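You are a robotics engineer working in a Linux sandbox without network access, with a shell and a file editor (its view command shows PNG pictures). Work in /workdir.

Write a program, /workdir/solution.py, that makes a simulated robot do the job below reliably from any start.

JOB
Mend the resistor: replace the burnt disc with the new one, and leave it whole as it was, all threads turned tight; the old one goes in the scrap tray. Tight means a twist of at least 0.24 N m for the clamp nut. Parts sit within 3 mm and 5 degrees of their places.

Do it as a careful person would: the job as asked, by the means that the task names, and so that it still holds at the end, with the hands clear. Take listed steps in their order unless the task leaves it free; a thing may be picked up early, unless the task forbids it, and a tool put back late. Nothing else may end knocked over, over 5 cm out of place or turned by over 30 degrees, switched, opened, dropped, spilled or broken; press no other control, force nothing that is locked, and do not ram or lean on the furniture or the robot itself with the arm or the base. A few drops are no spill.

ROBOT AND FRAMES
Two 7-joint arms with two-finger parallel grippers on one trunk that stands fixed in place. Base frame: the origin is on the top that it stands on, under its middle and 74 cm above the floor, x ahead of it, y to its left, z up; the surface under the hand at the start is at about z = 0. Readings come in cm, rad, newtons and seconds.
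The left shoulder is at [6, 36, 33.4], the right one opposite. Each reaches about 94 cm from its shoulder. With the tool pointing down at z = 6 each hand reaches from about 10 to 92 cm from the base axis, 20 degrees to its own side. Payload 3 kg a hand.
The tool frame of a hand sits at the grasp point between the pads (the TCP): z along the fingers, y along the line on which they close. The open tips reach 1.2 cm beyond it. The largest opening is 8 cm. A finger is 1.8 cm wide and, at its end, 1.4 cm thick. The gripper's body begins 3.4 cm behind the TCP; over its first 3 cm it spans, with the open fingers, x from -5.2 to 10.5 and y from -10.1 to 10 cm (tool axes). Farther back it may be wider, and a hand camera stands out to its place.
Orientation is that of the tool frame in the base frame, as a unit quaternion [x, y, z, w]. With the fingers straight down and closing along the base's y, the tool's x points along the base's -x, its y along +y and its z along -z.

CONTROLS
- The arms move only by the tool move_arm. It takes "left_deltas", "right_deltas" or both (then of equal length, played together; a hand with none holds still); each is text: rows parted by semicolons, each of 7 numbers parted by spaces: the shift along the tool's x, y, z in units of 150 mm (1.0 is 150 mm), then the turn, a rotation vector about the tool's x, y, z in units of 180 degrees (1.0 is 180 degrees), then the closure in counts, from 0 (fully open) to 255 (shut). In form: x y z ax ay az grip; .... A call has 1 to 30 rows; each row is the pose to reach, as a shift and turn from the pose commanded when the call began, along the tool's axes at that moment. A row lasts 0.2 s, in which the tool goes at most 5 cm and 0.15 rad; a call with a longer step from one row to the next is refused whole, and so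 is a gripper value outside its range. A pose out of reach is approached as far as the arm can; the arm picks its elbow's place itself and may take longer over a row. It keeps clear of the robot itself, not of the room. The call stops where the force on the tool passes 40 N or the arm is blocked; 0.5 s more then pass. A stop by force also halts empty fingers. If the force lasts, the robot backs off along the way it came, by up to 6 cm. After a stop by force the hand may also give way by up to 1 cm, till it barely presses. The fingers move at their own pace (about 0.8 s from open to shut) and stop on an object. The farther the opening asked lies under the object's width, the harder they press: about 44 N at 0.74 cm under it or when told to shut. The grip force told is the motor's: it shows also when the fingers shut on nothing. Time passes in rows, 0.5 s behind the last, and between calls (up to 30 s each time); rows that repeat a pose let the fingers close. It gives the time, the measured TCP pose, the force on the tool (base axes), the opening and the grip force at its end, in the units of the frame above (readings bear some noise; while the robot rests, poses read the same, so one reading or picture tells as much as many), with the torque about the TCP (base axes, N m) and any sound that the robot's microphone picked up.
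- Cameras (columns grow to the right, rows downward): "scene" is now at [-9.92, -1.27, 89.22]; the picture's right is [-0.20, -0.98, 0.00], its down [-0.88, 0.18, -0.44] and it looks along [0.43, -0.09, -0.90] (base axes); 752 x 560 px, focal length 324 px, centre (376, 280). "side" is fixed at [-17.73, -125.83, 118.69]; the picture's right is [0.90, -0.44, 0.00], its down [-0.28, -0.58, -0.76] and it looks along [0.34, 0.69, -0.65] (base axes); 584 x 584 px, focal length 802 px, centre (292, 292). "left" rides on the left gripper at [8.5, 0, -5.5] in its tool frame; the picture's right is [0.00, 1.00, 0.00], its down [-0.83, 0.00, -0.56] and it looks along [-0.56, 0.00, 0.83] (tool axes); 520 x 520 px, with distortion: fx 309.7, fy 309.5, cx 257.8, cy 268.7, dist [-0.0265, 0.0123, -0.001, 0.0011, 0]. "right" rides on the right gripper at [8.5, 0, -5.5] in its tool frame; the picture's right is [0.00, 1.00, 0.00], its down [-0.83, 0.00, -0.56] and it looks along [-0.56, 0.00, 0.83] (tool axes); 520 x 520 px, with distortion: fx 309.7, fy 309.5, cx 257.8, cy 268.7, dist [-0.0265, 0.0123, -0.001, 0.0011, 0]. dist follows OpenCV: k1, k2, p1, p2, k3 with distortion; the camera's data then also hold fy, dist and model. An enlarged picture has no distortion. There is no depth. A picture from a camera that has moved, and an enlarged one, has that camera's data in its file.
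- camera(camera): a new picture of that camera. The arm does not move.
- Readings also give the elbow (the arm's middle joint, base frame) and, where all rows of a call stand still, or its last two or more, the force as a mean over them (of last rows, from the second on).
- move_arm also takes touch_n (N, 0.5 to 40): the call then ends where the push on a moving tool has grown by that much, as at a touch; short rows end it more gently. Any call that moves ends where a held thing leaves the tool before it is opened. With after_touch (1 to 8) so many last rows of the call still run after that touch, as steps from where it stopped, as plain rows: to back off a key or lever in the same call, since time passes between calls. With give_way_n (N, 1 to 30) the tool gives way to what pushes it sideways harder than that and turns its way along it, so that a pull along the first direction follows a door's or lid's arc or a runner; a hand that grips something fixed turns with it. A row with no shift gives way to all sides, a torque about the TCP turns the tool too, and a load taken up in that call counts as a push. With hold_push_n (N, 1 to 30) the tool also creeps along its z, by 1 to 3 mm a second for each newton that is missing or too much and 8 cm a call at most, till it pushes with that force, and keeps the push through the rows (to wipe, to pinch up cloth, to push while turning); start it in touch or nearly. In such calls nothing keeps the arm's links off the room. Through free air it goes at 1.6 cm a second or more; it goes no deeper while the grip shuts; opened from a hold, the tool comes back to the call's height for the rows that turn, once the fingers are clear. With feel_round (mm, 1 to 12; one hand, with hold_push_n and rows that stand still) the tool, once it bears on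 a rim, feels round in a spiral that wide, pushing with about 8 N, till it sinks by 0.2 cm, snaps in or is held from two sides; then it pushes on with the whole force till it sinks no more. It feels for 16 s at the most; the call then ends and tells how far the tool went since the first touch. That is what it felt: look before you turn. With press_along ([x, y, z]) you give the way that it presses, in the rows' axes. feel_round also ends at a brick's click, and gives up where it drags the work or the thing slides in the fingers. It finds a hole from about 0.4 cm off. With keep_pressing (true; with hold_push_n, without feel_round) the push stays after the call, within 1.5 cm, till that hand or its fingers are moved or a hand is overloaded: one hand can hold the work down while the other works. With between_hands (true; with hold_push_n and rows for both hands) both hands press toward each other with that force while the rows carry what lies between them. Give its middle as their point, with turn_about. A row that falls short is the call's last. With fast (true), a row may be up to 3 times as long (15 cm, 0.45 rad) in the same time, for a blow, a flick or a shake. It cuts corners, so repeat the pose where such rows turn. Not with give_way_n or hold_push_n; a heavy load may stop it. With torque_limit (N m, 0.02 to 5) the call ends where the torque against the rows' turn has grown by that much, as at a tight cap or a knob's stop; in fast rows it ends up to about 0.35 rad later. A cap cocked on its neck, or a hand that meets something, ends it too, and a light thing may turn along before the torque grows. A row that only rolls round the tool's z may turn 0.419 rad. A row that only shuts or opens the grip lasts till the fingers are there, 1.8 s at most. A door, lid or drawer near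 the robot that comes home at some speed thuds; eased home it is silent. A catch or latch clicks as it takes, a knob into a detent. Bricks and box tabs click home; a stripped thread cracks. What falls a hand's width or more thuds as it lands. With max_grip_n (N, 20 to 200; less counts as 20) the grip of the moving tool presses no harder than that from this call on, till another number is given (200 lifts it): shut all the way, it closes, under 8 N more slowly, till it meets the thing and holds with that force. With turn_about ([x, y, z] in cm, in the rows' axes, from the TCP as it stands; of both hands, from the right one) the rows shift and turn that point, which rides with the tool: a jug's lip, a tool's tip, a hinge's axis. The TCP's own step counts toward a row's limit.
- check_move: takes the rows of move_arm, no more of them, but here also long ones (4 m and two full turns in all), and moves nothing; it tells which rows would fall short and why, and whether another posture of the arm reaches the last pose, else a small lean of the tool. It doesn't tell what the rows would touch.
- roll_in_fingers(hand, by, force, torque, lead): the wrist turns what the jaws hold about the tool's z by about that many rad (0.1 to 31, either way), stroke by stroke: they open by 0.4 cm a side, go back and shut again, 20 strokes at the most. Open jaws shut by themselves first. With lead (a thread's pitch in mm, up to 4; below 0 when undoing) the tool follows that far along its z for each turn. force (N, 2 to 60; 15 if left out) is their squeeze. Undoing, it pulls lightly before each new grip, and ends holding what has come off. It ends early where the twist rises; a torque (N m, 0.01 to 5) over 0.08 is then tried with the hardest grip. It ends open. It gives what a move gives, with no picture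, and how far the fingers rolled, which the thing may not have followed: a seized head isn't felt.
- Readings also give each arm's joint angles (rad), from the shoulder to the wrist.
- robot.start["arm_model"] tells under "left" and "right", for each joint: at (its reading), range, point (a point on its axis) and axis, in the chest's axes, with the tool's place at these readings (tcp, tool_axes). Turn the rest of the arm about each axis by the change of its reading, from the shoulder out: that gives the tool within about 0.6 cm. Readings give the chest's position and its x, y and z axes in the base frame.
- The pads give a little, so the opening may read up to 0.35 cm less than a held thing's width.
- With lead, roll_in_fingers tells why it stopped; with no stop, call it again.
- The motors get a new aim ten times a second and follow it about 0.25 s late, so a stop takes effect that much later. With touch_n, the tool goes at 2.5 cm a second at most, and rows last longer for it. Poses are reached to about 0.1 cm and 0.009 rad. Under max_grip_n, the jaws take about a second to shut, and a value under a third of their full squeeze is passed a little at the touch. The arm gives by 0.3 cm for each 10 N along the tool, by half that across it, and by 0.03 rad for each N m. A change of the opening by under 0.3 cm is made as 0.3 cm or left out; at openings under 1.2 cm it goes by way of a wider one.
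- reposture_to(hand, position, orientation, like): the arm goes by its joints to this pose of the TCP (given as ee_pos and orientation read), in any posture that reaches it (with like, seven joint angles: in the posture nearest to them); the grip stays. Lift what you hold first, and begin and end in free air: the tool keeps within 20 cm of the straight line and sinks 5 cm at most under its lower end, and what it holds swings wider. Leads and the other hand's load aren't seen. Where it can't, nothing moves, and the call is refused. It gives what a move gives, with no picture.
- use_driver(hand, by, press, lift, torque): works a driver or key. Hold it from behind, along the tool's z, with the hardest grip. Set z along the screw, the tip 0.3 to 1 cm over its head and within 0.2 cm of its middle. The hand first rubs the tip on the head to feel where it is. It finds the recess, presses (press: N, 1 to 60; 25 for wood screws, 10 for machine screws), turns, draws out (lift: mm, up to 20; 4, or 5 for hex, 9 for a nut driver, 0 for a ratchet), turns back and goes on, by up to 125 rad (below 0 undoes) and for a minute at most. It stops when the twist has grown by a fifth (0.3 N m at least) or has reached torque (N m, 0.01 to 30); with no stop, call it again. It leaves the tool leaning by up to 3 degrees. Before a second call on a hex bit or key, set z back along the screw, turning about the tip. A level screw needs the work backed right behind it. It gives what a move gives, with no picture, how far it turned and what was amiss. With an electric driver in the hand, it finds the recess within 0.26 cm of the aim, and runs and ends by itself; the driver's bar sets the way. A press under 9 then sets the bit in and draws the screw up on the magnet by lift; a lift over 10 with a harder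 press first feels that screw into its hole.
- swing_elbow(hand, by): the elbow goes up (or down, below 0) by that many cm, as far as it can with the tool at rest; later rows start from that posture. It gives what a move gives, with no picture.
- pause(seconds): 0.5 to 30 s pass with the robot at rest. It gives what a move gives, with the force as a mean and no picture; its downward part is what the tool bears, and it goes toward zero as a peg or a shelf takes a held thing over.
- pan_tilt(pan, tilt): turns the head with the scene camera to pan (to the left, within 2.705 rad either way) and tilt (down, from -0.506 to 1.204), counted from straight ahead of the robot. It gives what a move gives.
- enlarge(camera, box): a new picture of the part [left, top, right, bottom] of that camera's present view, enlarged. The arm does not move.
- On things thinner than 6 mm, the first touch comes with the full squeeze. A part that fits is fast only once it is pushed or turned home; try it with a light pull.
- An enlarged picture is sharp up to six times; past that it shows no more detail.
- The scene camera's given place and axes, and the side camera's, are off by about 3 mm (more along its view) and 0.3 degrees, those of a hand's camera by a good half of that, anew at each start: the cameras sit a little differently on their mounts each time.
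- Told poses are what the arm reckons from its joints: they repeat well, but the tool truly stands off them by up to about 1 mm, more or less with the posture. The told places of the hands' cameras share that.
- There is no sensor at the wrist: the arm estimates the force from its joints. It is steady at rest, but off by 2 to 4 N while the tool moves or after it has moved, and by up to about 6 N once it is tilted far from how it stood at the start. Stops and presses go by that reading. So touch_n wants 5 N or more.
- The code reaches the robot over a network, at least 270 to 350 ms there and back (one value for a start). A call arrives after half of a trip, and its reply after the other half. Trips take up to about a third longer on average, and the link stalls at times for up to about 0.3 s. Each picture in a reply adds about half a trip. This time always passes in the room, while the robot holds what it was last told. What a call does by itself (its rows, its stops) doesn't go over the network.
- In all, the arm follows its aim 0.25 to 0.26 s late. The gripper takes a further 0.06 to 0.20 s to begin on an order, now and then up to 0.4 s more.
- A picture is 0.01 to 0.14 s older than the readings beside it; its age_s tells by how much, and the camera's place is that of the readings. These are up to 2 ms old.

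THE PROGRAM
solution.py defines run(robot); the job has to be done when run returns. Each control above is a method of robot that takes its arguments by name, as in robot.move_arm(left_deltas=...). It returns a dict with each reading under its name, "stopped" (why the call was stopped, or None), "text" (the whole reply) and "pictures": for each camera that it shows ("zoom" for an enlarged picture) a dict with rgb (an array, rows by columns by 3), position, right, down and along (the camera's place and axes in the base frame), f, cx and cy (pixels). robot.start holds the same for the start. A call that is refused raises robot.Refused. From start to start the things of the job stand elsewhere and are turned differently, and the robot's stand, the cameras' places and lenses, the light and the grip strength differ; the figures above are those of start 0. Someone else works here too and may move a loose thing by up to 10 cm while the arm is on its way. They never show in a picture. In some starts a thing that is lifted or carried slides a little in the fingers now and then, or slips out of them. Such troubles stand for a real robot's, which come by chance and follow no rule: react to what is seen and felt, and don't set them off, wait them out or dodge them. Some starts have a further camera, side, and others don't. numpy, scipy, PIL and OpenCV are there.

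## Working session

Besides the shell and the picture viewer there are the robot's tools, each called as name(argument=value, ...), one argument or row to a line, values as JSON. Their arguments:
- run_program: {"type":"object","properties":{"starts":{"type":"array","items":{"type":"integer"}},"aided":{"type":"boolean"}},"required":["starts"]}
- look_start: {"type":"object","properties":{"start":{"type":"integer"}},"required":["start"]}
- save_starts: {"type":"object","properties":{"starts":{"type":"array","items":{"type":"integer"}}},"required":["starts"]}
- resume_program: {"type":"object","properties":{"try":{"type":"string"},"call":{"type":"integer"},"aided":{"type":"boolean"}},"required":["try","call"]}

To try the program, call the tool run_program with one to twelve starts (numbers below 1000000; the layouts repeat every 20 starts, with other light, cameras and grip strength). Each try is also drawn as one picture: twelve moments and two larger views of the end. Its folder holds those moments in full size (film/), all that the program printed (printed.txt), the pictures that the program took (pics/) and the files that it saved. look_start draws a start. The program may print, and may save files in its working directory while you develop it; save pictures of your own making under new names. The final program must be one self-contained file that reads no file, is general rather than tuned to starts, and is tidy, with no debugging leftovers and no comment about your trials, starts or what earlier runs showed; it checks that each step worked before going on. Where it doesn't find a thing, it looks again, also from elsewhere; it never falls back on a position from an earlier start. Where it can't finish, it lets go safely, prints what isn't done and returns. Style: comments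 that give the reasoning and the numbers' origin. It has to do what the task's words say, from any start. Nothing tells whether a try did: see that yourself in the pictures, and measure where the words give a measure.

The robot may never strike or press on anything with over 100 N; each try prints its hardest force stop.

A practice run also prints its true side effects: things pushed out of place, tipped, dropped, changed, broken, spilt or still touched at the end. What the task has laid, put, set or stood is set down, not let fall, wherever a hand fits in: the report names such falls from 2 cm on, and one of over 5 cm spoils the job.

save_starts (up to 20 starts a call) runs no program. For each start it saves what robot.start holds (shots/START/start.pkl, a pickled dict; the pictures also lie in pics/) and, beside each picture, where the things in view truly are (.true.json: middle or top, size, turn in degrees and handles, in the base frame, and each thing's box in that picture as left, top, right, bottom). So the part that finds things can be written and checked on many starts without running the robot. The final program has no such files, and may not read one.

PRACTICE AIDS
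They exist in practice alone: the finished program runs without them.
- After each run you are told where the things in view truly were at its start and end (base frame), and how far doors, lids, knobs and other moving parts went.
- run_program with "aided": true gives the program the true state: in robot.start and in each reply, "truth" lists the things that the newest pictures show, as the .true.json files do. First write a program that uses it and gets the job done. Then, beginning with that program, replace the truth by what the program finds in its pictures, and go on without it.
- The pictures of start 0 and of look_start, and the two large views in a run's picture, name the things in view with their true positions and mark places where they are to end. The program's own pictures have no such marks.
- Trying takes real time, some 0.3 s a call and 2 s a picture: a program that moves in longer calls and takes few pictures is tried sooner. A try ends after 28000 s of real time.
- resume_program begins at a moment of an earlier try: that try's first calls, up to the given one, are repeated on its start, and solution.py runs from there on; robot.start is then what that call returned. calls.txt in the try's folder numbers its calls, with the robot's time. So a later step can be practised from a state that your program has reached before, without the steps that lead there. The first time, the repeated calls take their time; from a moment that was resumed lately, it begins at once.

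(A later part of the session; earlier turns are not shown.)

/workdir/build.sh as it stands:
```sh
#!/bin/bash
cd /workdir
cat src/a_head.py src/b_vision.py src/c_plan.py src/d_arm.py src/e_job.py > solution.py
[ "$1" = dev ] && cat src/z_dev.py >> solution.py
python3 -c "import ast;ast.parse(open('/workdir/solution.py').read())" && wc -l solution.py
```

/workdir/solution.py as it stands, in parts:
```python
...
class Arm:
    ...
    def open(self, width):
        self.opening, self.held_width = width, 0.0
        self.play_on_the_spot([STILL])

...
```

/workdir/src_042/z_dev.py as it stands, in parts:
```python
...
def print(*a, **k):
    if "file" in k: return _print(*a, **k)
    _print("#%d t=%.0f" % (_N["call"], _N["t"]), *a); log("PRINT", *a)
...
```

run_program(
  starts=[110,111,112,113,114,115,116,117,118,119],
  aided=false,
)

```text
start 110: the program ran to its end; ended at 658 s after 354 calls; force stops 1, the hardest at 40 N; side effects: none; picture: runs/043_start110/film.png
truly, at the start (base frame, cm): blue disc middle [31.0, -0.5, 6.1], turned -90.0 degrees; cooling fin middle [31.0, -0.5, 7.9], turned -90.0 degrees; new disc middle [22.3, 28.9, 1.5], turned -30.0 degrees; cooling fin middle [31.0, -0.5, 11.5], turned -90.0 degrees; blue disc middle [31.0, -0.5, 13.3], turned -90.0 degrees; brass pressure plate middle [31.0, -0.5, 15.0], turned -90.0 degrees; clamp nut middle [31.0, -0.5, 16.5], turned -90.0 degrees; burnt disc middle [31.0, -0.5, 9.7], turned -90.0 degrees; pulse scrap top [33.0, -29.5, 0.4], turned -90.0 degrees; leaflet middle [57.8, 4.7, 13.3], turned -83.0 degrees; scrap tray middle [33.0, -29.5, 1.5], turned -90.0 degrees; resistor foot middle [31.0, -0.5, 8.5], turned -90.0 degrees
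truly, at the end (base frame, cm): blue disc middle [31.1, -0.5, 6.1], turned -92.0 degrees; cooling fin middle [31.1, -0.5, 7.9], turned -92.0 degrees; new disc middle [31.1, -0.5, 9.7], turned -30.0 degrees; cooling fin middle [31.2, -0.5, 11.5], turned 22.0 degrees; blue disc middle [31.1, -0.5, 13.3], turned -106.0 degrees; brass pressure plate middle [31.1, -0.5, 15.0], turned -72.0 degrees; clamp nut middle [31.1, -0.5, 16.5], turned 28.0 degrees; burnt disc middle [32.9, -29.6, 1.5], turned -146.0 degrees; pulse scrap top [33.0, -29.5, 0.4], turned -90.0 degrees
Setback: the part slipped out of the fingers.
Setback: the arm was stopped (stopped in row 1 (right hand): the force on the tool passed its limit at 40 N (the readings are from after the stop); the commanded pose is now the measured one).
The resistor is mended, and the burnt disc is in the scrap tray.

start 111: the program ran to its end; ended at 604 s after 337 calls; force stops 0; side effects: none; picture: runs/043_start111/film.png
truly, at the start (base frame, cm): blue disc middle [31.0, -5.5, 6.1], turned -90.0 degrees; cooling fin middle [31.0, -5.5, 7.9], turned -90.0 degrees; new disc middle [19.9, 21.0, 1.5], turned -28.0 degrees; cooling fin middle [31.0, -5.5, 11.5], turned -90.0 degrees; blue disc middle [31.0, -5.5, 13.3], turned -90.0 degrees; brass pressure plate middle [31.0, -5.5, 15.0], turned -90.0 degrees; clamp nut middle [31.0, -5.5, 16.5], turned -90.0 degrees; burnt disc middle [31.0, -5.5, 9.7], turned -90.0 degrees; pulse scrap top [33.0, -34.5, 0.4], turned -90.0 degrees; leaflet middle [54.9, -16.6, 13.3], turned -100.0 degrees; scrap tray middle [33.0, -34.5, 1.5], turned -90.0 degrees
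truly, at the end (base frame, cm): blue disc middle [30.9, -5.3, 6.1], turned -91.0 degrees; cooling fin middle [30.9, -5.3, 7.9], turned -91.0 degrees; new disc middle [30.9, -5.3, 9.7], turned -27.0 degrees; cooling fin middle [30.9, -5.4, 11.5], turned -147.0 degrees; blue disc middle [30.9, -5.3, 13.3], turned -92.0 degrees; brass pressure plate middle [30.9, -5.4, 15.0], turned -120.0 degrees; clamp nut middle [30.9, -5.4, 16.5], turned -107.0 degrees; burnt disc middle [31.6, -34.0, 1.5], turned -72.0 degrees; pulse scrap top [33.0, -34.5, 0.4], turned -90.0 degrees
Setback: the part slipped out of the fingers.
The resistor is mended, and the burnt disc is in the scrap tray.

start 112: the program ran to its end; ended at 704 s after 404 calls; force stops 0; side effects: none; picture: runs/043_start112/film.png
truly, at the start (base frame, cm): blue disc middle [31.0, -5.5, 6.1], turned -90.0 degrees; cooling fin middle [31.0, -5.5, 7.9], turned -90.0 degrees; new disc middle [35.1, 17.8, 1.5], turned 14.0 degrees; cooling fin middle [31.0, -5.5, 11.5], turned -90.0 degrees; blue disc middle [31.0, -5.5, 13.3], turned -90.0 degrees; brass pressure plate middle [31.0, -5.5, 15.0], turned -90.0 degrees; clamp nut middle [31.0, -5.5, 16.5], turned -90.0 degrees; burnt disc middle [31.0, -5.5, 9.7], turned -90.0 degrees; pulse scrap top [33.0, -34.5, 0.4], turned -90.0 degrees; leaflet middle [59.5, -10.2, 13.3], turned -94.0 degrees
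truly, at the end (base frame, cm): blue disc middle [31.1, -5.4, 6.1], turned -90.0 degrees; cooling fin middle [31.1, -5.4, 7.9], turned -90.0 degrees; new disc middle [31.1, -5.5, 9.7], turned 14.0 degrees; cooling fin middle [31.1, -5.5, 11.5], turned -45.0 degrees; blue disc middle [31.1, -5.4, 13.3], turned -90.0 degrees; brass pressure plate middle [31.1, -5.4, 15.0], turned -103.0 degrees; clamp nut middle [31.1, -5.4, 16.5], turned -121.0 degrees; burnt disc middle [34.3, -34.6, 1.5], turned 146.0 degrees; pulse scrap top [33.0, -34.5, 0.4], turned -90.0 degrees
Setback: the fingers did not get round the pressure plate.
Setback: the pressure plate is not where it was.
Setback: the part slipped out of the fingers.
The resistor is mended, and the burnt disc is in the scrap tray.

start 113: the program ran to its end; ended at 656 s after 421 calls; force stops 0; side effects: none; picture: runs/043_start113/film.png
truly, at the start (base frame, cm): blue disc middle [26.0, 4.5, 6.1], turned -90.0 degrees; cooling fin middle [26.0, 4.5, 7.9], turned -90.0 degrees; new disc middle [34.8, 36.5, 1.5], turned -1.0 degrees; cooling fin middle [26.0, 4.5, 11.5], turned -90.0 degrees; blue disc middle [26.0, 4.5, 13.3], turned -90.0 degrees; brass pressure plate middle [26.0, 4.5, 15.0], turned -90.0 degrees; clamp nut middle [26.0, 4.5, 16.5], turned -90.0 degrees; burnt disc middle [26.0, 4.5, 9.7], turned -90.0 degrees; pulse scrap top [28.0, -24.5, 0.4], turned -90.0 degrees; leaflet middle [52.6, -1.1, 13.3], turned -97.0 degrees; spares dish middle [34.8, 36.5, 0.8], turned -91.0 degrees
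truly, at the end (base frame, cm): blue disc middle [26.0, 4.3, 6.1], turned -86.0 degrees; cooling fin middle [26.0, 4.3, 7.9], turned -86.0 degrees; new disc middle [26.0, 4.3, 9.7], turned 3.0 degrees; cooling fin middle [26.0, 4.3, 11.5], turned 82.0 degrees; blue disc middle [26.0, 4.3, 13.3], turned -85.0 degrees; brass pressure plate middle [26.0, 4.3, 15.0], turned -81.0 degrees; clamp nut middle [25.9, 4.3, 16.5], turned 19.0 degrees; burnt disc middle [27.9, -23.2, 1.5], turned -150.0 degrees; pulse scrap top [28.0, -24.5, 0.4], turned -90.0 degrees
The resistor is mended, and the burnt disc is in the scrap tray.

start 114: the program ran to its end; ended at 614 s after 336 calls; force stops 0; side effects: none; picture: runs/043_start114/film.png
truly, at the start (base frame, cm): blue disc middle [31.0, -0.5, 6.1], turned -90.0 degrees; cooling fin middle [31.0, -0.5, 7.9], turned -90.0 degrees; new disc middle [22.6, 25.6, 1.5], turned 32.0 degrees; cooling fin middle [31.0, -0.5, 11.5], turned -90.0 degrees; blue disc middle [31.0, -0.5, 13.3], turned -90.0 degrees; brass pressure plate middle [31.0, -0.5, 15.0], turned -90.0 degrees; clamp nut middle [31.0, -0.5, 16.5], turned -90.0 degrees; burnt disc middle [31.0, -0.5, 9.7], turned -90.0 degrees; pulse scrap top [33.0, -29.5, 0.4], turned -90.0 degrees; leaflet middle [54.6, -0.1, 13.3], turned -78.0 degrees; scrap tray middle [33.0, -29.5, 1.5], turned -90.0 degrees
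truly, at the end (base frame, cm): blue disc middle [31.1, -0.6, 6.1], turned -90.0 degrees; cooling fin middle [31.1, -0.6, 7.9], turned -90.0 degrees; new disc middle [31.1, -0.6, 9.7], turned 32.0 degrees; cooling fin middle [31.1, -0.7, 11.5], turned -119.0 degrees; blue disc middle [31.1, -0.7, 13.3], turned -89.0 degrees; brass pressure plate middle [31.2, -0.6, 15.0], turned -90.0 degrees; clamp nut middle [31.1, -0.6, 16.5], turned -123.0 degrees; burnt disc middle [33.1, -29.5, 1.5], turned -149.0 degrees; pulse scrap top [33.0, -29.5, 0.4], turned -90.0 degrees
Setback: the fingers did not get round the new disc.
The resistor is mended, and the burnt disc is in the scrap tray.

start 115: the program ran to its end; ended at 565 s after 327 calls; force stops 0; side effects: none; picture: runs/043_start115/film.png
truly, at the start (base frame, cm): blue disc middle [31.0, -0.5, 6.1], turned -90.0 degrees; cooling fin middle [31.0, -0.5, 7.9], turned -90.0 degrees; new disc middle [41.3, 26.5, 1.5], turned -1.0 degrees; cooling fin middle [31.0, -0.5, 11.5], turned -90.0 degrees; blue disc middle [31.0, -0.5, 13.3], turned -90.0 degrees; brass pressure plate middle [31.0, -0.5, 15.0], turned -90.0 degrees; clamp nut middle [31.0, -0.5, 16.5], turned -90.0 degrees; burnt disc middle [31.0, -0.5, 9.7], turned -90.0 degrees; pulse scrap top [33.0, -29.5, 0.4], turned -90.0 degrees; leaflet middle [61.9, -7.2, 13.3], turned -89.0 degrees; spares dish middle [41.3, 26.5, 0.8], turned -91.0 degrees
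truly, at the end (base frame, cm): blue disc middle [31.0, -0.4, 6.1], turned -91.0 degrees; cooling fin middle [31.0, -0.4, 7.9], turned -91.0 degrees; new disc middle [30.9, -0.5, 9.7], turned 0.0 degrees; cooling fin middle [30.9, -0.5, 11.5], turned -121.0 degrees; blue disc middle [31.0, -0.4, 13.3], turned -91.0 degrees; brass pressure plate middle [30.9, -0.4, 15.0], turned -81.0 degrees; clamp nut middle [31.0, -0.4, 16.5], turned 133.0 degrees; burnt disc middle [34.5, -29.4, 1.5], turned 150.0 degrees; pulse scrap top [33.0, -29.5, 0.4], turned -90.0 degrees
The resistor is mended, and the burnt disc is in the scrap tray.

start 116: the program ran to its end; ended at 561 s after 320 calls; force stops 0; side effects: none; picture: runs/043_start116/film.png
truly, at the start (base frame, cm): blue disc middle [31.0, -5.5, 6.1], turned -90.0 degrees; cooling fin middle [31.0, -5.5, 7.9], turned -90.0 degrees; new disc middle [30.1, 22.1, 1.5], turned 31.0 degrees; cooling fin middle [31.0, -5.5, 11.5], turned -90.0 degrees; blue disc middle [31.0, -5.5, 13.3], turned -90.0 degrees; brass pressure plate middle [31.0, -5.5, 15.0], turned -90.0 degrees; clamp nut middle [31.0, -5.5, 16.5], turned -90.0 degrees; burnt disc middle [31.0, -5.5, 9.7], turned -90.0 degrees; pulse scrap top [33.0, -34.5, 0.4], turned -90.0 degrees; scrap tray middle [33.0, -34.5, 1.5], turned -90.0 degrees; leaflet middle [59.5, -9.2, 13.3], turned -91.0 degrees
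truly, at the end (base frame, cm): blue disc middle [31.0, -5.5, 6.1], turned -90.0 degrees; cooling fin middle [31.0, -5.5, 7.9], turned -90.0 degrees; new disc middle [31.0, -5.5, 9.7], turned 31.0 degrees; cooling fin middle [31.1, -5.5, 11.5], turned -165.0 degrees; blue disc middle [31.1, -5.5, 13.3], turned -90.0 degrees; brass pressure plate middle [31.1, -5.5, 15.0], turned -110.0 degrees; clamp nut middle [31.0, -5.5, 16.5], turned -137.0 degrees; burnt disc middle [32.9, -34.6, 1.5], turned -60.0 degrees; pulse scrap top [33.0, -34.5, 0.4], turned -90.0 degrees
The resistor is mended, and the burnt disc is in the scrap tray.

start 117: the program ran to its end; ended at 662 s after 360 calls; force stops 0; side effects: none; picture: runs/043_start117/film.png
truly, at the start (base frame, cm): blue disc middle [31.0, -5.5, 6.1], turned -90.0 degrees; cooling fin middle [31.0, -5.5, 7.9], turned -90.0 degrees; new disc middle [27.3, 23.6, 1.5], turned -3.0 degrees; cooling fin middle [31.0, -5.5, 11.5], turned -90.0 degrees; blue disc middle [31.0, -5.5, 13.3], turned -90.0 degrees; brass pressure plate middle [31.0, -5.5, 15.0], turned -90.0 degrees; clamp nut middle [31.0, -5.5, 16.5], turned -90.0 degrees; burnt disc middle [31.0, -5.5, 9.7], turned -90.0 degrees; pulse scrap top [33.0, -34.5, 0.4], turned -90.0 degrees; leaflet middle [54.1, -11.7, 13.3], turned -90.0 degrees; scrap tray middle [33.0, -34.5, 1.5], turned -90.0 degrees; resistor foot middle [31.0, -5.5, 8.5], turned -90.0 degrees
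truly, at the end (base frame, cm): blue disc middle [31.1, -5.5, 6.1], turned -90.0 degrees; cooling fin middle [31.1, -5.5, 7.9], turned -90.0 degrees; new disc middle [31.1, -5.5, 9.7], turned -4.0 degrees; cooling fin middle [31.1, -5.5, 11.5], turned 35.0 degrees; blue disc middle [31.0, -5.5, 13.3], turned -87.0 degrees; brass pressure plate middle [31.1, -5.4, 15.0], turned -105.0 degrees; clamp nut middle [31.1, -5.5, 16.5], turned -125.0 degrees; burnt disc middle [32.8, -34.5, 1.5], turned -163.0 degrees; pulse scrap top [33.0, -34.5, 0.4], turned -90.0 degrees
Setback: the part slipped out of the fingers.
The resistor is mended, and the burnt disc is in the scrap tray.

start 118: the program ran to its end; ended at 583 s after 335 calls; force stops 0; side effects: none; picture: runs/043_start118/film.png
truly, at the start (base frame, cm): blue disc middle [31.0, -0.5, 6.1], turned -90.0 degrees; cooling fin middle [31.0, -0.5, 7.9], turned -90.0 degrees; new disc middle [23.8, 30.2, 1.5], turned 32.0 degrees; cooling fin middle [31.0, -0.5, 11.5], turned -90.0 degrees; blue disc middle [31.0, -0.5, 13.3], turned -90.0 degrees; brass pressure plate middle [31.0, -0.5, 15.0], turned -90.0 degrees; clamp nut middle [31.0, -0.5, 16.5], turned -90.0 degrees; burnt disc middle [31.0, -0.5, 9.7], turned -90.0 degrees; pulse scrap top [33.0, -29.5, 0.4], turned -90.0 degrees; leaflet middle [56.8, 3.8, 13.3], turned -93.0 degrees; spares dish middle [23.8, 30.2, 0.8], turned -58.0 degrees
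truly, at the end (base frame, cm): blue disc middle [31.3, -0.6, 6.1], turned -89.0 degrees; cooling fin middle [31.3, -0.6, 7.9], turned -89.0 degrees; new disc middle [31.3, -0.6, 9.7], turned 33.0 degrees; cooling fin middle [31.3, -0.6, 11.5], turned -115.0 degrees; blue disc middle [31.3, -0.5, 13.3], turned -90.0 degrees; brass pressure plate middle [31.3, -0.6, 15.0], turned -73.0 degrees; clamp nut middle [31.3, -0.6, 16.5], turned 126.0 degrees; burnt disc middle [33.1, -29.2, 1.5], turned -177.0 degrees; pulse scrap top [33.0, -29.5, 0.4], turned -90.0 degrees
The resistor is mended, and the burnt disc is in the scrap tray.

start 119: the program ran to its end; ended at 681 s after 385 calls; force stops 1, the hardest at 40 N; side effects: none; picture: runs/043_start119/film.png
truly, at the start (base frame, cm): blue disc middle [21.0, 4.5, 6.1], turned -90.0 degrees; cooling fin middle [21.0, 4.5, 7.9], turned -90.0 degrees; new disc middle [23.0, 32.2, 1.5], turned -32.0 degrees; cooling fin middle [21.0, 4.5, 11.5], turned -90.0 degrees; blue disc middle [21.0, 4.5, 13.3], turned -90.0 degrees; brass pressure plate middle [21.0, 4.5, 15.0], turned -90.0 degrees; clamp nut middle [21.0, 4.5, 16.5], turned -90.0 degrees; burnt disc middle [21.0, 4.5, 9.7], turned -90.0 degrees; pulse scrap top [23.0, -24.5, 0.4], turned -90.0 degrees; leaflet middle [51.5, 6.4, 13.3], turned -90.0 degrees; spares dish middle [23.0, 32.2, 0.8], turned -122.0 degrees
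truly, at the end (base frame, cm): blue disc middle [21.0, 4.6, 6.1], turned -89.0 degrees; cooling fin middle [21.0, 4.6, 7.9], turned -89.0 degrees; new disc middle [21.0, 4.5, 9.7], turned -31.0 degrees; cooling fin middle [20.9, 4.5, 11.5], turned -163.0 degrees; blue disc middle [20.9, 4.5, 13.3], turned -29.0 degrees; brass pressure plate middle [20.9, 4.6, 15.0], turned -87.0 degrees; clamp nut middle [21.0, 4.5, 16.5], turned 26.0 degrees; burnt disc middle [23.2, -24.4, 1.5], turned -75.0 degrees; pulse scrap top [23.0, -24.5, 0.4], turned -90.0 degrees
Setback: the fingers did not get round the pressure plate.
Setback: the pressure plate is not where it was.
The resistor is mended, and the burnt disc is in the scrap tray.
```

```bash
cd /workdir && cp solution.py /workdir/solution_043.py; for s in 110 119 112 114; do echo == $s; grep -n reposture runs/043_start$s/calls.txt | tr '\n' ';'; echo; done; python3 - <<'E'
import re
for s in (110,119,112,114):
    L=[l.split() for l in open(f'/workdir/runs/043_start{s}/calls.txt')]
    idx=[i for i,l in enumerate(L) if l[3]=='reposture_to'][1:-1]
    print('==',s); last=-1
    for i in idx:
        a=max(i-14,last+1); print('  ',"; ".join("%s %s(%.1f)"%(L[j][0],L[j][3][:5],float(L[j][1])-float(L[j-1][1])) for j in range(a,i+1)),'t',L[i][1]); last=i
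E
```

```text
== 110
4:4 7.6 s reposture_to;94:94 186.8 s reposture_to;143:143 276.2 s reposture_to;354:354 657.9 s reposture_to;
== 119
4:4 8.9 s reposture_to;214:214 401.2 s reposture_to;224:224 422.2 s reposture_to;228:228 428.3 s reposture_to;385:385 680.6 s reposture_to;
== 112
4:4 9.0 s reposture_to;213:213 393.4 s reposture_to;221:221 409.3 s reposture_to;225:225 415.6 s reposture_to;240:240 443.8 s reposture_to;244:244 449.9 s reposture_to;404:404 703.4 s reposture_to;
== 114
4:4 9.0 s reposture_to;164:164 307.7 s reposture_to;336:336 613.8 s reposture_to;
== 110
   80 move_(1.5); 81 move_(1.4); 82 enlar(0.4); 83 check(0.8); 84 move_(3.8); 85 enlar(0.4); 86 move_(1.4); 87 move_(3.6); 88 move_(1.4); 89 move_(1.9); 90 move_(1.8); 91 check(0.4); 92 move_(5.5); 93 move_(1.9); 94 repos(2.3) t 186.8
   129 move_(2.0); 130 move_(2.3); 131 move_(1.4); 132 move_(1.3); 133 enlar(0.4); 134 check(0.8); 135 move_(3.6); 136 enlar(0.4); 137 move_(1.3); 138 move_(5.1); 139 move_(1.9); 140 move_(1.3); 141 check(0.4); 142 move_(5.0); 143 repos(1.8) t 276.2
== 119
   200 move_(3.3); 201 move_(1.2); 202 move_(1.4); 203 enlar(0.3); 204 check(0.8); 205 move_(3.4); 206 enlar(0.3); 207 move_(1.3); 208 move_(3.8); 209 move_(1.6); 210 move_(1.6); 211 check(0.3); 212 move_(5.6); 213 move_(2.4); 214 repos(1.9) t 401.2
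   215 enlar(0.3); 216 check(1.9); 217 move_(5.8); 218 move_(2.0); 219 enlar(0.3); 220 move_(1.5); 221 check(0.3); 222 move_(5.6); 223 move_(2.2); 224 repos(1.1) t 422.2
   225 enlar(0.3); 226 check(1.8); 227 move_(3.0); 228 repos(1.0) t 428.3
== 112
   199 move_(3.3); 200 move_(1.4); 201 move_(1.3); 202 enlar(0.3); 203 check(0.7); 204 move_(5.4); 205 move_(2.1); 206 enlar(0.3); 207 move_(1.3); 208 move_(3.6); 209 move_(2.1); 210 move_(1.6); 211 check(0.3); 212 move_(5.4); 213 repos(1.7) t 393.4
   214 enlar(0.4); 215 check(2.0); 216 move_(5.1); 217 enlar(0.4); 218 move_(1.4); 219 check(0.4); 220 move_(5.2); 221 repos(1.0) t 409.3
   222 enlar(0.3); 223 check(1.8); 224 move_(3.0); 225 repos(1.2) t 415.6
   226 enlar(0.4); 227 check(0.8); 228 move_(5.8); 229 move_(2.2); 230 enlar(0.3); 231 move_(1.3); 232 move_(3.5); 233 move_(1.4); 234 check(0.5); 235 move_(1.5); 236 move_(1.6); 237 check(0.3); 238 move_(5.5); 239 move_(2.0); 240 repos(1.1) t 443.8
   241 enlar(0.3); 242 check(1.8); 243 move_(3.0); 244 repos(1.0) t 449.9
== 114
   150 move_(2.0); 151 move_(2.1); 152 move_(1.2); 153 move_(1.3); 154 enlar(0.3); 155 check(0.8); 156 move_(5.6); 157 enlar(0.3); 158 move_(1.3); 159 move_(1.1); 160 move_(1.4); 161 check(0.4); 162 move_(6.2); 163 move_(2.1); 164 repos(1.8) t 307.7
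```

View /workdir/runs/043_start110/film.png

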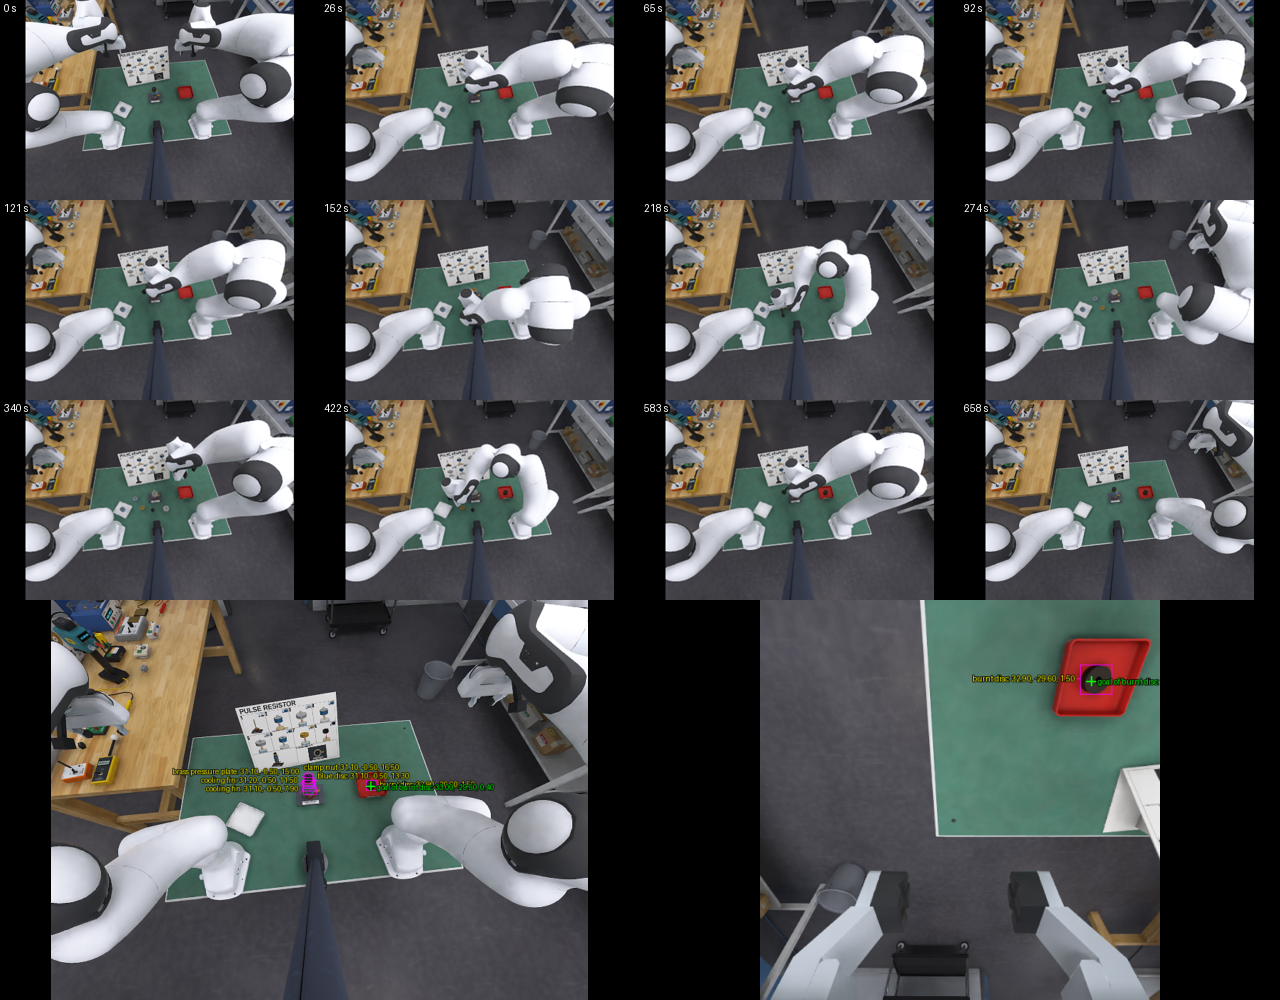

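```bash
cd /workdir && cat > solution.py <<'E'
def run(robot):
    print("\n".join(l for l in robot.start["text"].split("\n") if not l.startswith(("left","chest","head"))))
    for t in robot.start.get("truth") or []:
        print(t["name"], t.get("centre"), t.get("yaw"), t.get("tilt"))
E
```

```text
(no output)
```

resume_program(
  try="043_start110",
  call=138,
  aided=true,
)

```text
start 110: the program ran to its end; ended at 266 s after 0 calls; force stops 0; side effects: none; picture: runs/044_start110/film.png
truly, at the start (base frame, cm): blue disc middle [31.0, -0.5, 6.1], turned -90.0 degrees; cooling fin middle [31.0, -0.5, 7.9], turned -90.0 degrees; new disc middle [22.3, 28.9, 1.5], turned -30.0 degrees; cooling fin middle [31.0, -0.5, 11.5], turned -90.0 degrees; blue disc middle [31.0, -0.5, 13.3], turned -90.0 degrees; brass pressure plate middle [31.0, -0.5, 15.0], turned -90.0 degrees; clamp nut middle [31.0, -0.5, 16.5], turned -90.0 degrees; burnt disc middle [31.0, -0.5, 9.7], turned -90.0 degrees; pulse scrap top [33.0, -29.5, 0.4], turned -90.0 degrees; leaflet middle [57.8, 4.7, 13.3], turned -83.0 degrees; scrap tray middle [33.0, -29.5, 1.5], turned -90.0 degrees; resistor foot middle [31.0, -0.5, 8.5], turned -90.0 degrees
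truly, at the end (base frame, cm): blue disc middle [31.0, -0.5, 6.1], turned -90.0 degrees; cooling fin middle [31.0, -0.5, 7.9], turned -90.0 degrees; new disc middle [22.3, 28.9, 1.5], turned -30.0 degrees; cooling fin middle [31.0, -0.5, 11.5], turned -90.0 degrees; blue disc middle [31.0, 17.6, 1.1], turned -106.0 degrees; brass pressure plate middle [22.0, 11.6, 0.6], turned -72.0 degrees; clamp nut middle [19.0, 2.6, 1.0], turned -52.0 degrees; burnt disc middle [31.0, -0.5, 9.7], turned -90.0 degrees; pulse scrap top [33.0, -29.5, 0.4], turned -90.0 degrees; resistor foot middle [31.0, -0.5, 8.5], turned -90.0 degrees; leaflet middle [57.8, 4.7, 13.3], turned -83.0 degrees; scrap tray middle [33.0, -29.5, 1.5], turned -90.0 degrees; spares dish middle [22.3, 28.9, 0.8], turned -120.0 degrees
t: 265.8
right_ee_pos: [30.99, -0.48, 12.04]
right_orientation: [0.051, 0.947, 0.018, -0.317]
right_force: [0.1, 0.5, 0.8]
right_ft_torque: [-0.28, 0.04, 0.16]
right_gripper_width: 6.88
right_finger_force: 0.0
right_joint angles: [-0.127, 0.424, 0.904, 2.349, 0.204, 0.949, 0.752]
right_elbow: [24.42, -31.81, 60.1]
right joints allow a turn about the tool's z of: [1.396, -5.236]
blue disc [31.0, -0.5, 6.1] -90.0 0
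cooling fin [31.0, -0.5, 7.9] -90.0 0
new disc [22.3, 28.9, 1.5] -30.0 0
cooling fin [31.0, -0.5, 11.5] -90.0 0
blue disc [31.0, 17.6, 1.1] -106.0 0
brass pressure plate [22.0, 11.6, 0.6] -72.0 0
clamp nut [19.0, 2.6, 1.0] -52.0 0
burnt disc [31.0, -0.5, 9.7] -90.0 0
pulse scrap None -90.0 None
resistor foot [31.0, -0.5, 8.5] -90.0 0
leaflet [57.8, 4.7, 13.3] -83.0 0
scrap tray [33.0, -29.5, 1.5] -90.0 0
spares dish [22.3, 28.9, 0.8] -120.0 0
```

resume_program(
  try="043_start110",
  call=139,
  aided=true,
)

```text
start 110: the program ran to its end; ended at 268 s after 0 calls; force stops 1, the hardest at 40 N; side effects: pulse fin is still touched; picture: runs/045_start110/film.png
truly, at the start (base frame, cm): blue disc middle [31.0, -0.5, 6.1], turned -90.0 degrees; cooling fin middle [31.0, -0.5, 7.9], turned -90.0 degrees; new disc middle [22.3, 28.9, 1.5], turned -30.0 degrees; cooling fin middle [31.0, -0.5, 11.5], turned -90.0 degrees; blue disc middle [31.0, -0.5, 13.3], turned -90.0 degrees; brass pressure plate middle [31.0, -0.5, 15.0], turned -90.0 degrees; clamp nut middle [31.0, -0.5, 16.5], turned -90.0 degrees; burnt disc middle [31.0, -0.5, 9.7], turned -90.0 degrees; pulse scrap top [33.0, -29.5, 0.4], turned -90.0 degrees; leaflet middle [57.8, 4.7, 13.3], turned -83.0 degrees; scrap tray middle [33.0, -29.5, 1.5], turned -90.0 degrees; resistor foot middle [31.0, -0.5, 8.5], turned -90.0 degrees
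truly, at the end (base frame, cm): blue disc middle [31.1, -0.5, 6.1], turned -92.0 degrees; cooling fin middle [31.0, -0.5, 7.9], turned -91.0 degrees; new disc middle [22.3, 28.9, 1.5], turned -30.0 degrees; cooling fin middle [31.0, -0.5, 12.0], turned -82.0 degrees; blue disc middle [31.0, 17.6, 1.1], turned -106.0 degrees; brass pressure plate middle [22.0, 11.6, 0.6], turned -72.0 degrees; clamp nut middle [19.0, 2.6, 1.0], turned -52.0 degrees; burnt disc middle [31.1, -0.5, 9.7], turned -92.0 degrees; pulse scrap top [33.0, -29.5, 0.4], turned -90.0 degrees; resistor foot middle [31.0, -0.5, 8.5], turned -90.0 degrees; leaflet middle [57.8, 4.7, 13.3], turned -83.0 degrees; scrap tray middle [33.0, -29.5, 1.5], turned -90.0 degrees; spares dish middle [22.3, 28.9, 0.8], turned -120.0 degrees
t: 267.7
right_ee_pos: [31.12, -0.44, 12.06]
right_orientation: [0.051, 0.947, 0.022, -0.316]
right_force: [1.1, -4.0, 0.7]
right_mean force: [0.32, 0.79, 1.5]
right_ft_torque: [-0.17, -0.14, 0.0]
right_gripper_width: 5.22
right_finger_force: 40.9
right_joint angles: [-0.133, 0.424, 0.906, 2.351, 0.209, 0.942, 0.747]
right_elbow: [24.42, -31.91, 60.12]
right joints allow a turn about the tool's z of: [1.396, -5.236]
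stops so far: 1, the hardest at 40 N
stopped in row 1 (right hand): the force on the tool passed its limit at 40 N (the readings are from after the stop); the commanded pose is now the measured one
blue disc [31.1, -0.5, 6.1] -92.0 0
cooling fin [31.0, -0.5, 7.9] -91.0 0
new disc [22.3, 28.9, 1.5] -30.0 0
cooling fin [31.0, -0.5, 12.0] -82.0 1
blue disc [31.0, 17.6, 1.1] -106.0 0
brass pressure plate [22.0, 11.6, 0.6] -72.0 0
clamp nut [19.0, 2.6, 1.0] -52.0 0
burnt disc [31.1, -0.5, 9.7] -92.0 0
pulse scrap None -90.0 None
resistor foot [31.0, -0.5, 8.5] -90.0 0
leaflet [57.8, 4.7, 13.3] -83.0 0
scrap tray [33.0, -29.5, 1.5] -90.0 0
spares dish [22.3, 28.9, 0.8] -120.0 0
```

resume_program(
  try="043_start119",
  call=209,
  aided=true,
)

```text
start 119: the program ran to its end; ended at 390 s after 0 calls; force stops 0; side effects: none; picture: runs/046_start119/film.png
truly, at the start (base frame, cm): blue disc middle [21.0, 4.5, 6.1], turned -90.0 degrees; cooling fin middle [21.0, 4.5, 7.9], turned -90.0 degrees; new disc middle [23.0, 32.2, 1.5], turned -32.0 degrees; cooling fin middle [21.0, 4.5, 11.5], turned -90.0 degrees; blue disc middle [21.0, 4.5, 13.3], turned -90.0 degrees; brass pressure plate middle [21.0, 4.5, 15.0], turned -90.0 degrees; clamp nut middle [21.0, 4.5, 16.5], turned -90.0 degrees; burnt disc middle [21.0, 4.5, 9.7], turned -90.0 degrees; pulse scrap top [23.0, -24.5, 0.4], turned -90.0 degrees; leaflet middle [51.5, 6.4, 13.3], turned -90.0 degrees; spares dish middle [23.0, 32.2, 0.8], turned -122.0 degrees
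truly, at the end (base frame, cm): blue disc middle [21.0, 4.6, 6.1], turned -90.0 degrees; cooling fin middle [21.0, 4.6, 7.9], turned -90.0 degrees; new disc middle [21.1, 4.5, 9.7], turned -32.0 degrees; cooling fin middle [21.0, 4.5, 11.5], turned -164.0 degrees; blue disc middle [21.0, 4.5, 13.3], turned -30.0 degrees; brass pressure plate middle [26.6, 20.0, 0.6], turned -86.0 degrees; clamp nut middle [33.1, -4.4, 1.0], turned -177.0 degrees; burnt disc middle [23.2, -24.4, 1.5], turned -75.0 degrees; pulse scrap top [23.0, -24.5, 0.4], turned -90.0 degrees; spares dish middle [23.0, 32.2, 0.8], turned -122.0 degrees; resistor foot middle [21.0, 4.5, 8.5], turned -90.0 degrees; leaflet middle [51.5, 6.4, 13.3], turned -90.0 degrees
t: 389.4
right_ee_pos: [32.99, 22.62, 1.46]
right_orientation: [-0.206, 0.979, -0.001, 0.002]
right_force: [-1.0, 0.0, 1.2]
right_mean force: [-0.87, 0.09, 1.23]
right_ft_torque: [-0.09, -0.09, 0.13]
right_gripper_width: 0.0
right_finger_force: 28.8
right_joint angles: [-1.309, -1.016, 2.375, 1.728, 0.941, 0.81, 0.192]
right_elbow: [3.71, -5.61, 45.0]
right joints allow a turn about the tool's z of: [0.0, -4.014]
blue disc [21.0, 4.6, 6.1] -90.0 0
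cooling fin [21.0, 4.6, 7.9] -90.0 0
new disc [21.1, 4.5, 9.7] -32.0 0
cooling fin [21.0, 4.5, 11.5] -164.0 0
blue disc [21.0, 4.5, 13.3] -30.0 0
brass pressure plate [26.6, 20.0, 0.6] -86.0 0
clamp nut [33.1, -4.4, 1.0] -177.0 0
burnt disc [23.2, -24.4, 1.5] -75.0 0
pulse scrap None -90.0 None
spares dish [23.0, 32.2, 0.8] -122.0 0
resistor foot [21.0, 4.5, 8.5] -90.0 0
leaflet [51.5, 6.4, 13.3] -90.0 0
```

```bash
cd /workdir; cat solution.py | head -5; python3 - <<'E'
L=[l.split() for l in open('/workdir/runs/043_start119/calls.txt')]
print("; ".join("%s %s(%.1f)"%(L[j][0],L[j][3][:5],float(L[j][1])-float(L[j-1][1])) for j in range(226,len(L))))
E
cat src/t_pop.py
```

```text
def run(robot):
    print("\n".join(l for l in robot.start["text"].split("\n") if not l.startswith(("left","chest","head"))))
    for t in robot.start.get("truth") or []:
        print(t["name"], t.get("centre"), t.get("yaw"), t.get("tilt"))
227 move_(3.0); 228 repos(1.0); 229 enlar(0.3); 230 check(1.1); 231 move_(6.3); 232 move_(2.1); 233 enlar(0.3); 234 move_(1.2); 235 move_(4.4); 236 move_(1.7); 237 check(0.5); 238 check(0.5); 239 check(0.3); 240 check(0.3); 241 check(0.3); 242 check(0.3); 243 check(0.7); 244 check(0.3); 245 check(1.6); 246 check(0.5); 247 check(0.3); 248 check(0.9); 249 check(0.7); 250 check(0.4); 251 move_(5.4); 252 move_(1.7); 253 enlar(0.3); 254 move_(1.6); 255 move_(1.9); 256 move_(1.9); 257 move_(1.4); 258 move_(1.4); 259 enlar(0.3); 260 check(0.7); 261 move_(4.9); 262 enlar(0.3); 263 move_(1.3); 264 move_(3.5); 265 move_(1.5); 266 check(0.4); 267 move_(6.2); 268 move_(1.2); 269 enlar(0.3); 270 enlar(0.6); 271 move_(1.3); 272 move_(1.0); 273 move_(2.4); 274 move_(1.4); 275 move_(1.2); 276 enlar(0.4); 277 check(0.7); 278 move_(3.4); 279 enlar(0.4); 280 move_(1.2); 281 move_(3.6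); 282 move_(1.9); 283 move_(5.5); 284 move_(4.0); 285 enlar(0.3); 286 enlar(0.6); 287 move_(2.0); 288 move_(1.1); 289 move_(1.6); 290 move_(5.2); 291 move_(2.1); 292 move_(1.2); 293 move_(2.6); 294 enlar(0.3); 295 move_(1.3); 296 move_(1.2); 297 move_(1.1); 298 move_(3.6); 299 move_(1.0); 300 move_(1.7); 301 move_(3.7); 302 enlar(0.4); 303 move_(1.3); 304 move_(1.7); 305 move_(1.0); 306 move_(3.8); 307 move_(1.0); 308 move_(1.3); 309 move_(3.6); 310 enlar(0.3); 311 move_(1.3); 312 move_(1.4); 313 move_(1.0); 314 move_(3.7); 315 move_(1.0); 316 move_(1.2); 317 move_(3.6); 318 enlar(0.3); 319 move_(1.3); 320 move_(1.2); 321 move_(1.1); 322 move_(3.6); 323 move_(1.0); 324 move_(1.7); 325 move_(3.6); 326 enlar(0.4); 327 move_(1.3); 328 move_(1.9); 329 move_(1.0); 330 move_(3.6); 331 move_(1.1); 332 move_(1.7); 333 move_(3.6); 334 enlar(0.3); 335 move_(1.3); 336 move_(1.4); 337 move_(1.0); 338 move_(3.8); 339 move_(1.0); 340 move_(1.2); 341 move_(3.6); 342 enlar(0.3); 343 move_(1.4); 344 move_(1.9); 345 move_(1.0); 346 move_(2.6); 347 move_(1.0); 348 move_(1.7); 349 move_(2.6); 350 enlar(0.3); 351 move_(1.4); 352 move_(1.2); 353 move_(1.0); 354 move_(5.9); 355 move_(1.0); 356 move_(1.2); 357 move_(1.2); 358 enlar(0.3); 359 move_(1.4); 360 move_(1.7); 361 move_(1.0); 362 move_(1.6); 363 move_(1.0); 364 move_(1.2); 365 move_(1.3); 366 enlar(0.3); 367 move_(1.3); 368 move_(1.9); 369 move_(1.0); 370 move_(1.6); 371 move_(1.0); 372 move_(1.7); 373 move_(1.2); 374 enlar(0.3); 375 move_(1.4); 376 move_(1.7); 377 move_(1.0); 378 move_(1.6); 379 move_(1.0); 380 move_(1.6); 381 move_(1.4); 382 enlar(0.3); 383 check(0.6); 384 move_(4.6); 385 repos(1.2)

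def run(robot):
    robot = _Proxy(robot)
    arm = fake_arm(robot, 6.84)
    rng = np.random.default_rng(1)
    def state():
        T = arm.reply.get("truth") or []
        fins = sorted([t for t in T if t["name"] == "cooling fin" and t["centre"][2] > 5], key=lambda t: t["centre"][2])
        foot = [t for t in T if t["name"] == "blue disc" and abs(t["centre"][2] - 6.1) < .5][0]
        return np.array([fins[1]["centre"][2], fins[1]["yaw"], fins[0]["yaw"], foot["yaw"]]), np.array(foot["centre"])
    p0 = arm.pose
    def play(**o):
        arm.reply = arm.robot.move_arm(**arm.deltas([STILL]), **o)
    for variant in ("deeper", "plain", "max30"):
        out = []
        for k in range(30):
            c = state()[1]
            goal = Pose(flat(c) + UP * (12.45 - (0.4 if variant == "deeper" else 0)) + np.r_[rng.normal(0, 0.07, 2), 0], p0.yaw + rng.uniform(-20, 20), 37)
            arm.move(goal)
            a = state()[0]
            if variant == "two-stage":
                arm.opening = 5.6; play()
            arm.opening = 0
            play(**({"max_grip_n": 30} if variant == "max30" else {}))
            b = state()[0]
            out.append("%s%s w%.2f" % ((b - a).round(1).tolist(), "STOP" if arm.reply["stopped"] else "", arm.reading("gripper_width")) if abs(b - a)[0] > 0.15 or abs(b-a)[2] > 1.5 else ".")
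            arm.opening = 6.84; play()
        _print(variant, " | ".join(out))
```

resume_program(
  try="043_start119",
  call=278,
  aided=true,
)

```text
start 119: the program ran to its end; ended at 502 s after 0 calls; force stops 0; side effects: none; picture: runs/047_start119/film.png
truly, at the start (base frame, cm): blue disc middle [21.0, 4.5, 6.1], turned -90.0 degrees; cooling fin middle [21.0, 4.5, 7.9], turned -90.0 degrees; new disc middle [23.0, 32.2, 1.5], turned -32.0 degrees; cooling fin middle [21.0, 4.5, 11.5], turned -90.0 degrees; blue disc middle [21.0, 4.5, 13.3], turned -90.0 degrees; brass pressure plate middle [21.0, 4.5, 15.0], turned -90.0 degrees; clamp nut middle [21.0, 4.5, 16.5], turned -90.0 degrees; burnt disc middle [21.0, 4.5, 9.7], turned -90.0 degrees; pulse scrap top [23.0, -24.5, 0.4], turned -90.0 degrees; leaflet middle [51.5, 6.4, 13.3], turned -90.0 degrees; spares dish middle [23.0, 32.2, 0.8], turned -122.0 degrees
truly, at the end (base frame, cm): blue disc middle [21.0, 4.6, 6.1], turned -90.0 degrees; cooling fin middle [21.0, 4.6, 7.9], turned -90.0 degrees; new disc middle [21.1, 4.5, 9.7], turned -32.0 degrees; cooling fin middle [21.0, 4.5, 11.5], turned -164.0 degrees; blue disc middle [21.0, 4.5, 13.3], turned -30.0 degrees; brass pressure plate middle [21.0, 4.5, 15.0], turned -88.0 degrees; clamp nut middle [33.1, -4.4, 1.0], turned -177.0 degrees; burnt disc middle [23.2, -24.4, 1.5], turned -75.0 degrees; pulse scrap top [23.0, -24.5, 0.4], turned -90.0 degrees; resistor foot middle [21.0, 4.5, 8.5], turned -90.0 degrees; leaflet middle [51.5, 6.4, 13.3], turned -90.0 degrees; scrap tray middle [23.0, -24.5, 1.5], turned -90.0 degrees; spares dish middle [23.0, 32.2, 0.8], turned -122.0 degrees
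t: 501.9
right_ee_pos: [33.06, -4.41, 8.57]
right_orientation: [-0.075, 0.997, 0.0, -0.003]
right_force: [-1.4, 0.4, 0.9]
right_ft_torque: [-0.04, -0.15, 0.07]
right_gripper_width: 4.73
right_finger_force: 0.2
right_joint angles: [0.258, 0.194, 0.543, 2.658, -0.293, 0.335, 0.922]
right_elbow: [17.51, -28.59, 63.11]
right joints allow a turn about the tool's z of: [1.222, -5.236]
blue disc [21.0, 4.6, 6.1] -90.0 0
cooling fin [21.0, 4.6, 7.9] -90.0 0
new disc [21.1, 4.5, 9.7] -32.0 0
cooling fin [21.0, 4.5, 11.5] -164.0 0
blue disc [21.0, 4.5, 13.3] -30.0 0
brass pressure plate [21.0, 4.5, 15.0] -88.0 0
clamp nut [33.1, -4.4, 1.0] -177.0 0
burnt disc [23.2, -24.4, 1.5] -75.0 0
pulse scrap None -90.0 None
resistor foot [21.0, 4.5, 8.5] -90.0 0
leaflet [51.5, 6.4, 13.3] -90.0 0
scrap tray [23.0, -24.5, 1.5] -90.0 0
spares dish [23.0, 32.2, 0.8] -122.0 0
```

resume_program(
  try="043_start119",
  call=290,
  aided=true,
)

```text
start 119: the program ran to its end; ended at 529 s after 0 calls; force stops 0; side effects: pulse nut is still touched; picture: runs/048_start119/film.png
truly, at the start (base frame, cm): blue disc middle [21.0, 4.5, 6.1], turned -90.0 degrees; cooling fin middle [21.0, 4.5, 7.9], turned -90.0 degrees; new disc middle [23.0, 32.2, 1.5], turned -32.0 degrees; cooling fin middle [21.0, 4.5, 11.5], turned -90.0 degrees; blue disc middle [21.0, 4.5, 13.3], turned -90.0 degrees; brass pressure plate middle [21.0, 4.5, 15.0], turned -90.0 degrees; clamp nut middle [21.0, 4.5, 16.5], turned -90.0 degrees; burnt disc middle [21.0, 4.5, 9.7], turned -90.0 degrees; pulse scrap top [23.0, -24.5, 0.4], turned -90.0 degrees; leaflet middle [51.5, 6.4, 13.3], turned -90.0 degrees; spares dish middle [23.0, 32.2, 0.8], turned -122.0 degrees
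truly, at the end (base frame, cm): blue disc middle [21.0, 4.6, 6.1], turned -90.0 degrees; cooling fin middle [21.0, 4.6, 7.9], turned -90.0 degrees; new disc middle [21.1, 4.5, 9.7], turned -32.0 degrees; cooling fin middle [21.0, 4.5, 11.5], turned -164.0 degrees; blue disc middle [21.0, 4.5, 13.3], turned -30.0 degrees; brass pressure plate middle [21.0, 4.5, 15.0], turned -88.0 degrees; clamp nut middle [21.0, 4.5, 17.2], turned -90.0 degrees; burnt disc middle [23.2, -24.4, 1.5], turned -75.0 degrees; pulse scrap top [23.0, -24.5, 0.4], turned -90.0 degrees; resistor foot middle [21.0, 4.5, 8.5], turned -90.0 degrees; leaflet middle [51.5, 6.4, 13.3], turned -90.0 degrees; spares dish middle [23.0, 32.2, 0.8], turned -122.0 degrees; scrap tray middle [23.0, -24.5, 1.5], turned -90.0 degrees
t: 529.3
right_ee_pos: [21.0, 4.42, 17.92]
right_orientation: [0.718, -0.696, 0.006, 0.005]
right_force: [-0.6, -3.1, 6.5]
right_ft_torque: [-0.37, 0.18, 0.02]
right_gripper_width: 3.2
right_finger_force: 39.4
right_joint angles: [0.831, -0.08, 0.393, 2.608, 0.04, 0.623, -0.412]
right_elbow: [7.11, -30.09, 65.51]
right joints allow a turn about the tool's z of: [2.443, -3.142]
blue disc [21.0, 4.6, 6.1] -90.0 0
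cooling fin [21.0, 4.6, 7.9] -90.0 0
new disc [21.1, 4.5, 9.7] -32.0 0
cooling fin [21.0, 4.5, 11.5] -164.0 0
blue disc [21.0, 4.5, 13.3] -30.0 0
brass pressure plate [21.0, 4.5, 15.0] -88.0 0
clamp nut [21.0, 4.5, 17.2] -90.0 0
burnt disc [23.2, -24.4, 1.5] -75.0 0
pulse scrap None -90.0 None
resistor foot [21.0, 4.5, 8.5] -90.0 0
leaflet [51.5, 6.4, 13.3] -90.0 0
spares dish [23.0, 32.2, 0.8] -122.0 0
scrap tray [23.0, -24.5, 1.5] -90.0 0
```

resume_program(
  try="043_start119",
  call=354,
  aided=true,
)

```text
start 119: the program ran to its end; ended at 641 s after 0 calls; force stops 1, the hardest at 40 N; side effects: pulse nut is still touched; picture: runs/049_start119/film.png
truly, at the start (base frame, cm): blue disc middle [21.0, 4.5, 6.1], turned -90.0 degrees; cooling fin middle [21.0, 4.5, 7.9], turned -90.0 degrees; new disc middle [23.0, 32.2, 1.5], turned -32.0 degrees; cooling fin middle [21.0, 4.5, 11.5], turned -90.0 degrees; blue disc middle [21.0, 4.5, 13.3], turned -90.0 degrees; brass pressure plate middle [21.0, 4.5, 15.0], turned -90.0 degrees; clamp nut middle [21.0, 4.5, 16.5], turned -90.0 degrees; burnt disc middle [21.0, 4.5, 9.7], turned -90.0 degrees; pulse scrap top [23.0, -24.5, 0.4], turned -90.0 degrees; leaflet middle [51.5, 6.4, 13.3], turned -90.0 degrees; spares dish middle [23.0, 32.2, 0.8], turned -122.0 degrees
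truly, at the end (base frame, cm): blue disc middle [21.0, 4.6, 6.1], turned -89.0 degrees; cooling fin middle [21.0, 4.6, 7.9], turned -89.0 degrees; new disc middle [21.0, 4.5, 9.7], turned -31.0 degrees; cooling fin middle [21.0, 4.5, 11.5], turned -163.0 degrees; blue disc middle [20.9, 4.5, 13.3], turned -29.0 degrees; brass pressure plate middle [20.9, 4.6, 15.0], turned -87.0 degrees; clamp nut middle [21.0, 4.5, 16.5], turned 60.0 degrees; burnt disc middle [23.2, -24.4, 1.5], turned -75.0 degrees; pulse scrap top [23.0, -24.5, 0.4], turned -90.0 degrees; resistor foot middle [21.0, 4.5, 8.5], turned -89.0 degrees; leaflet middle [51.5, 6.4, 13.3], turned -90.0 degrees; spares dish middle [23.0, 32.2, 0.8], turned -122.0 degrees; scrap tray middle [23.0, -24.5, 1.5], turned -90.0 degrees
t: 641.0
right_ee_pos: [21.0, 4.5, 17.2]
right_orientation: [0.919, -0.395, -0.002, 0.002]
right_force: [-0.4, 1.4, 0.3]
right_ft_torque: [-0.12, -0.12, 0.15]
right_gripper_width: 3.2
right_finger_force: 39.4
right_joint angles: [0.738, -0.065, 0.485, 2.615, 0.063, 0.588, -1.161]
right_elbow: [7.31, -29.59, 65.41]
right joints allow a turn about the tool's z of: [3.84, -2.443]
stops so far: 1, the hardest at 40 N
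stopped in row 24 (right hand): the force on the tool passed its limit at 40 N (the readings are from after the stop); the commanded pose is now the measured one
blue disc [21.0, 4.6, 6.1] -89.0 0
cooling fin [21.0, 4.6, 7.9] -89.0 0
new disc [21.0, 4.5, 9.7] -31.0 0
cooling fin [21.0, 4.5, 11.5] -163.0 0
blue disc [20.9, 4.5, 13.3] -29.0 0
brass pressure plate [20.9, 4.6, 15.0] -87.0 0
clamp nut [21.0, 4.5, 16.5] 60.0 0
burnt disc [23.2, -24.4, 1.5] -75.0 0
pulse scrap None -90.0 None
resistor foot [21.0, 4.5, 8.5] -89.0 0
leaflet [51.5, 6.4, 13.3] -90.0 0
spares dish [23.0, 32.2, 0.8] -122.0 0
scrap tray [23.0, -24.5, 1.5] -90.0 0
```

```bash
cd /workdir && cp solution.py probe_print.py
```

```text
(no output)
```

```bash
cd /workdir && ./build.sh && md5sum solution.py solution_043.py
```

```text
1376 solution.py
f28a3143580843400ab06fd0f64a2aed  solution.py
f28a3143580843400ab06fd0f64a2aed  solution_043.py
```

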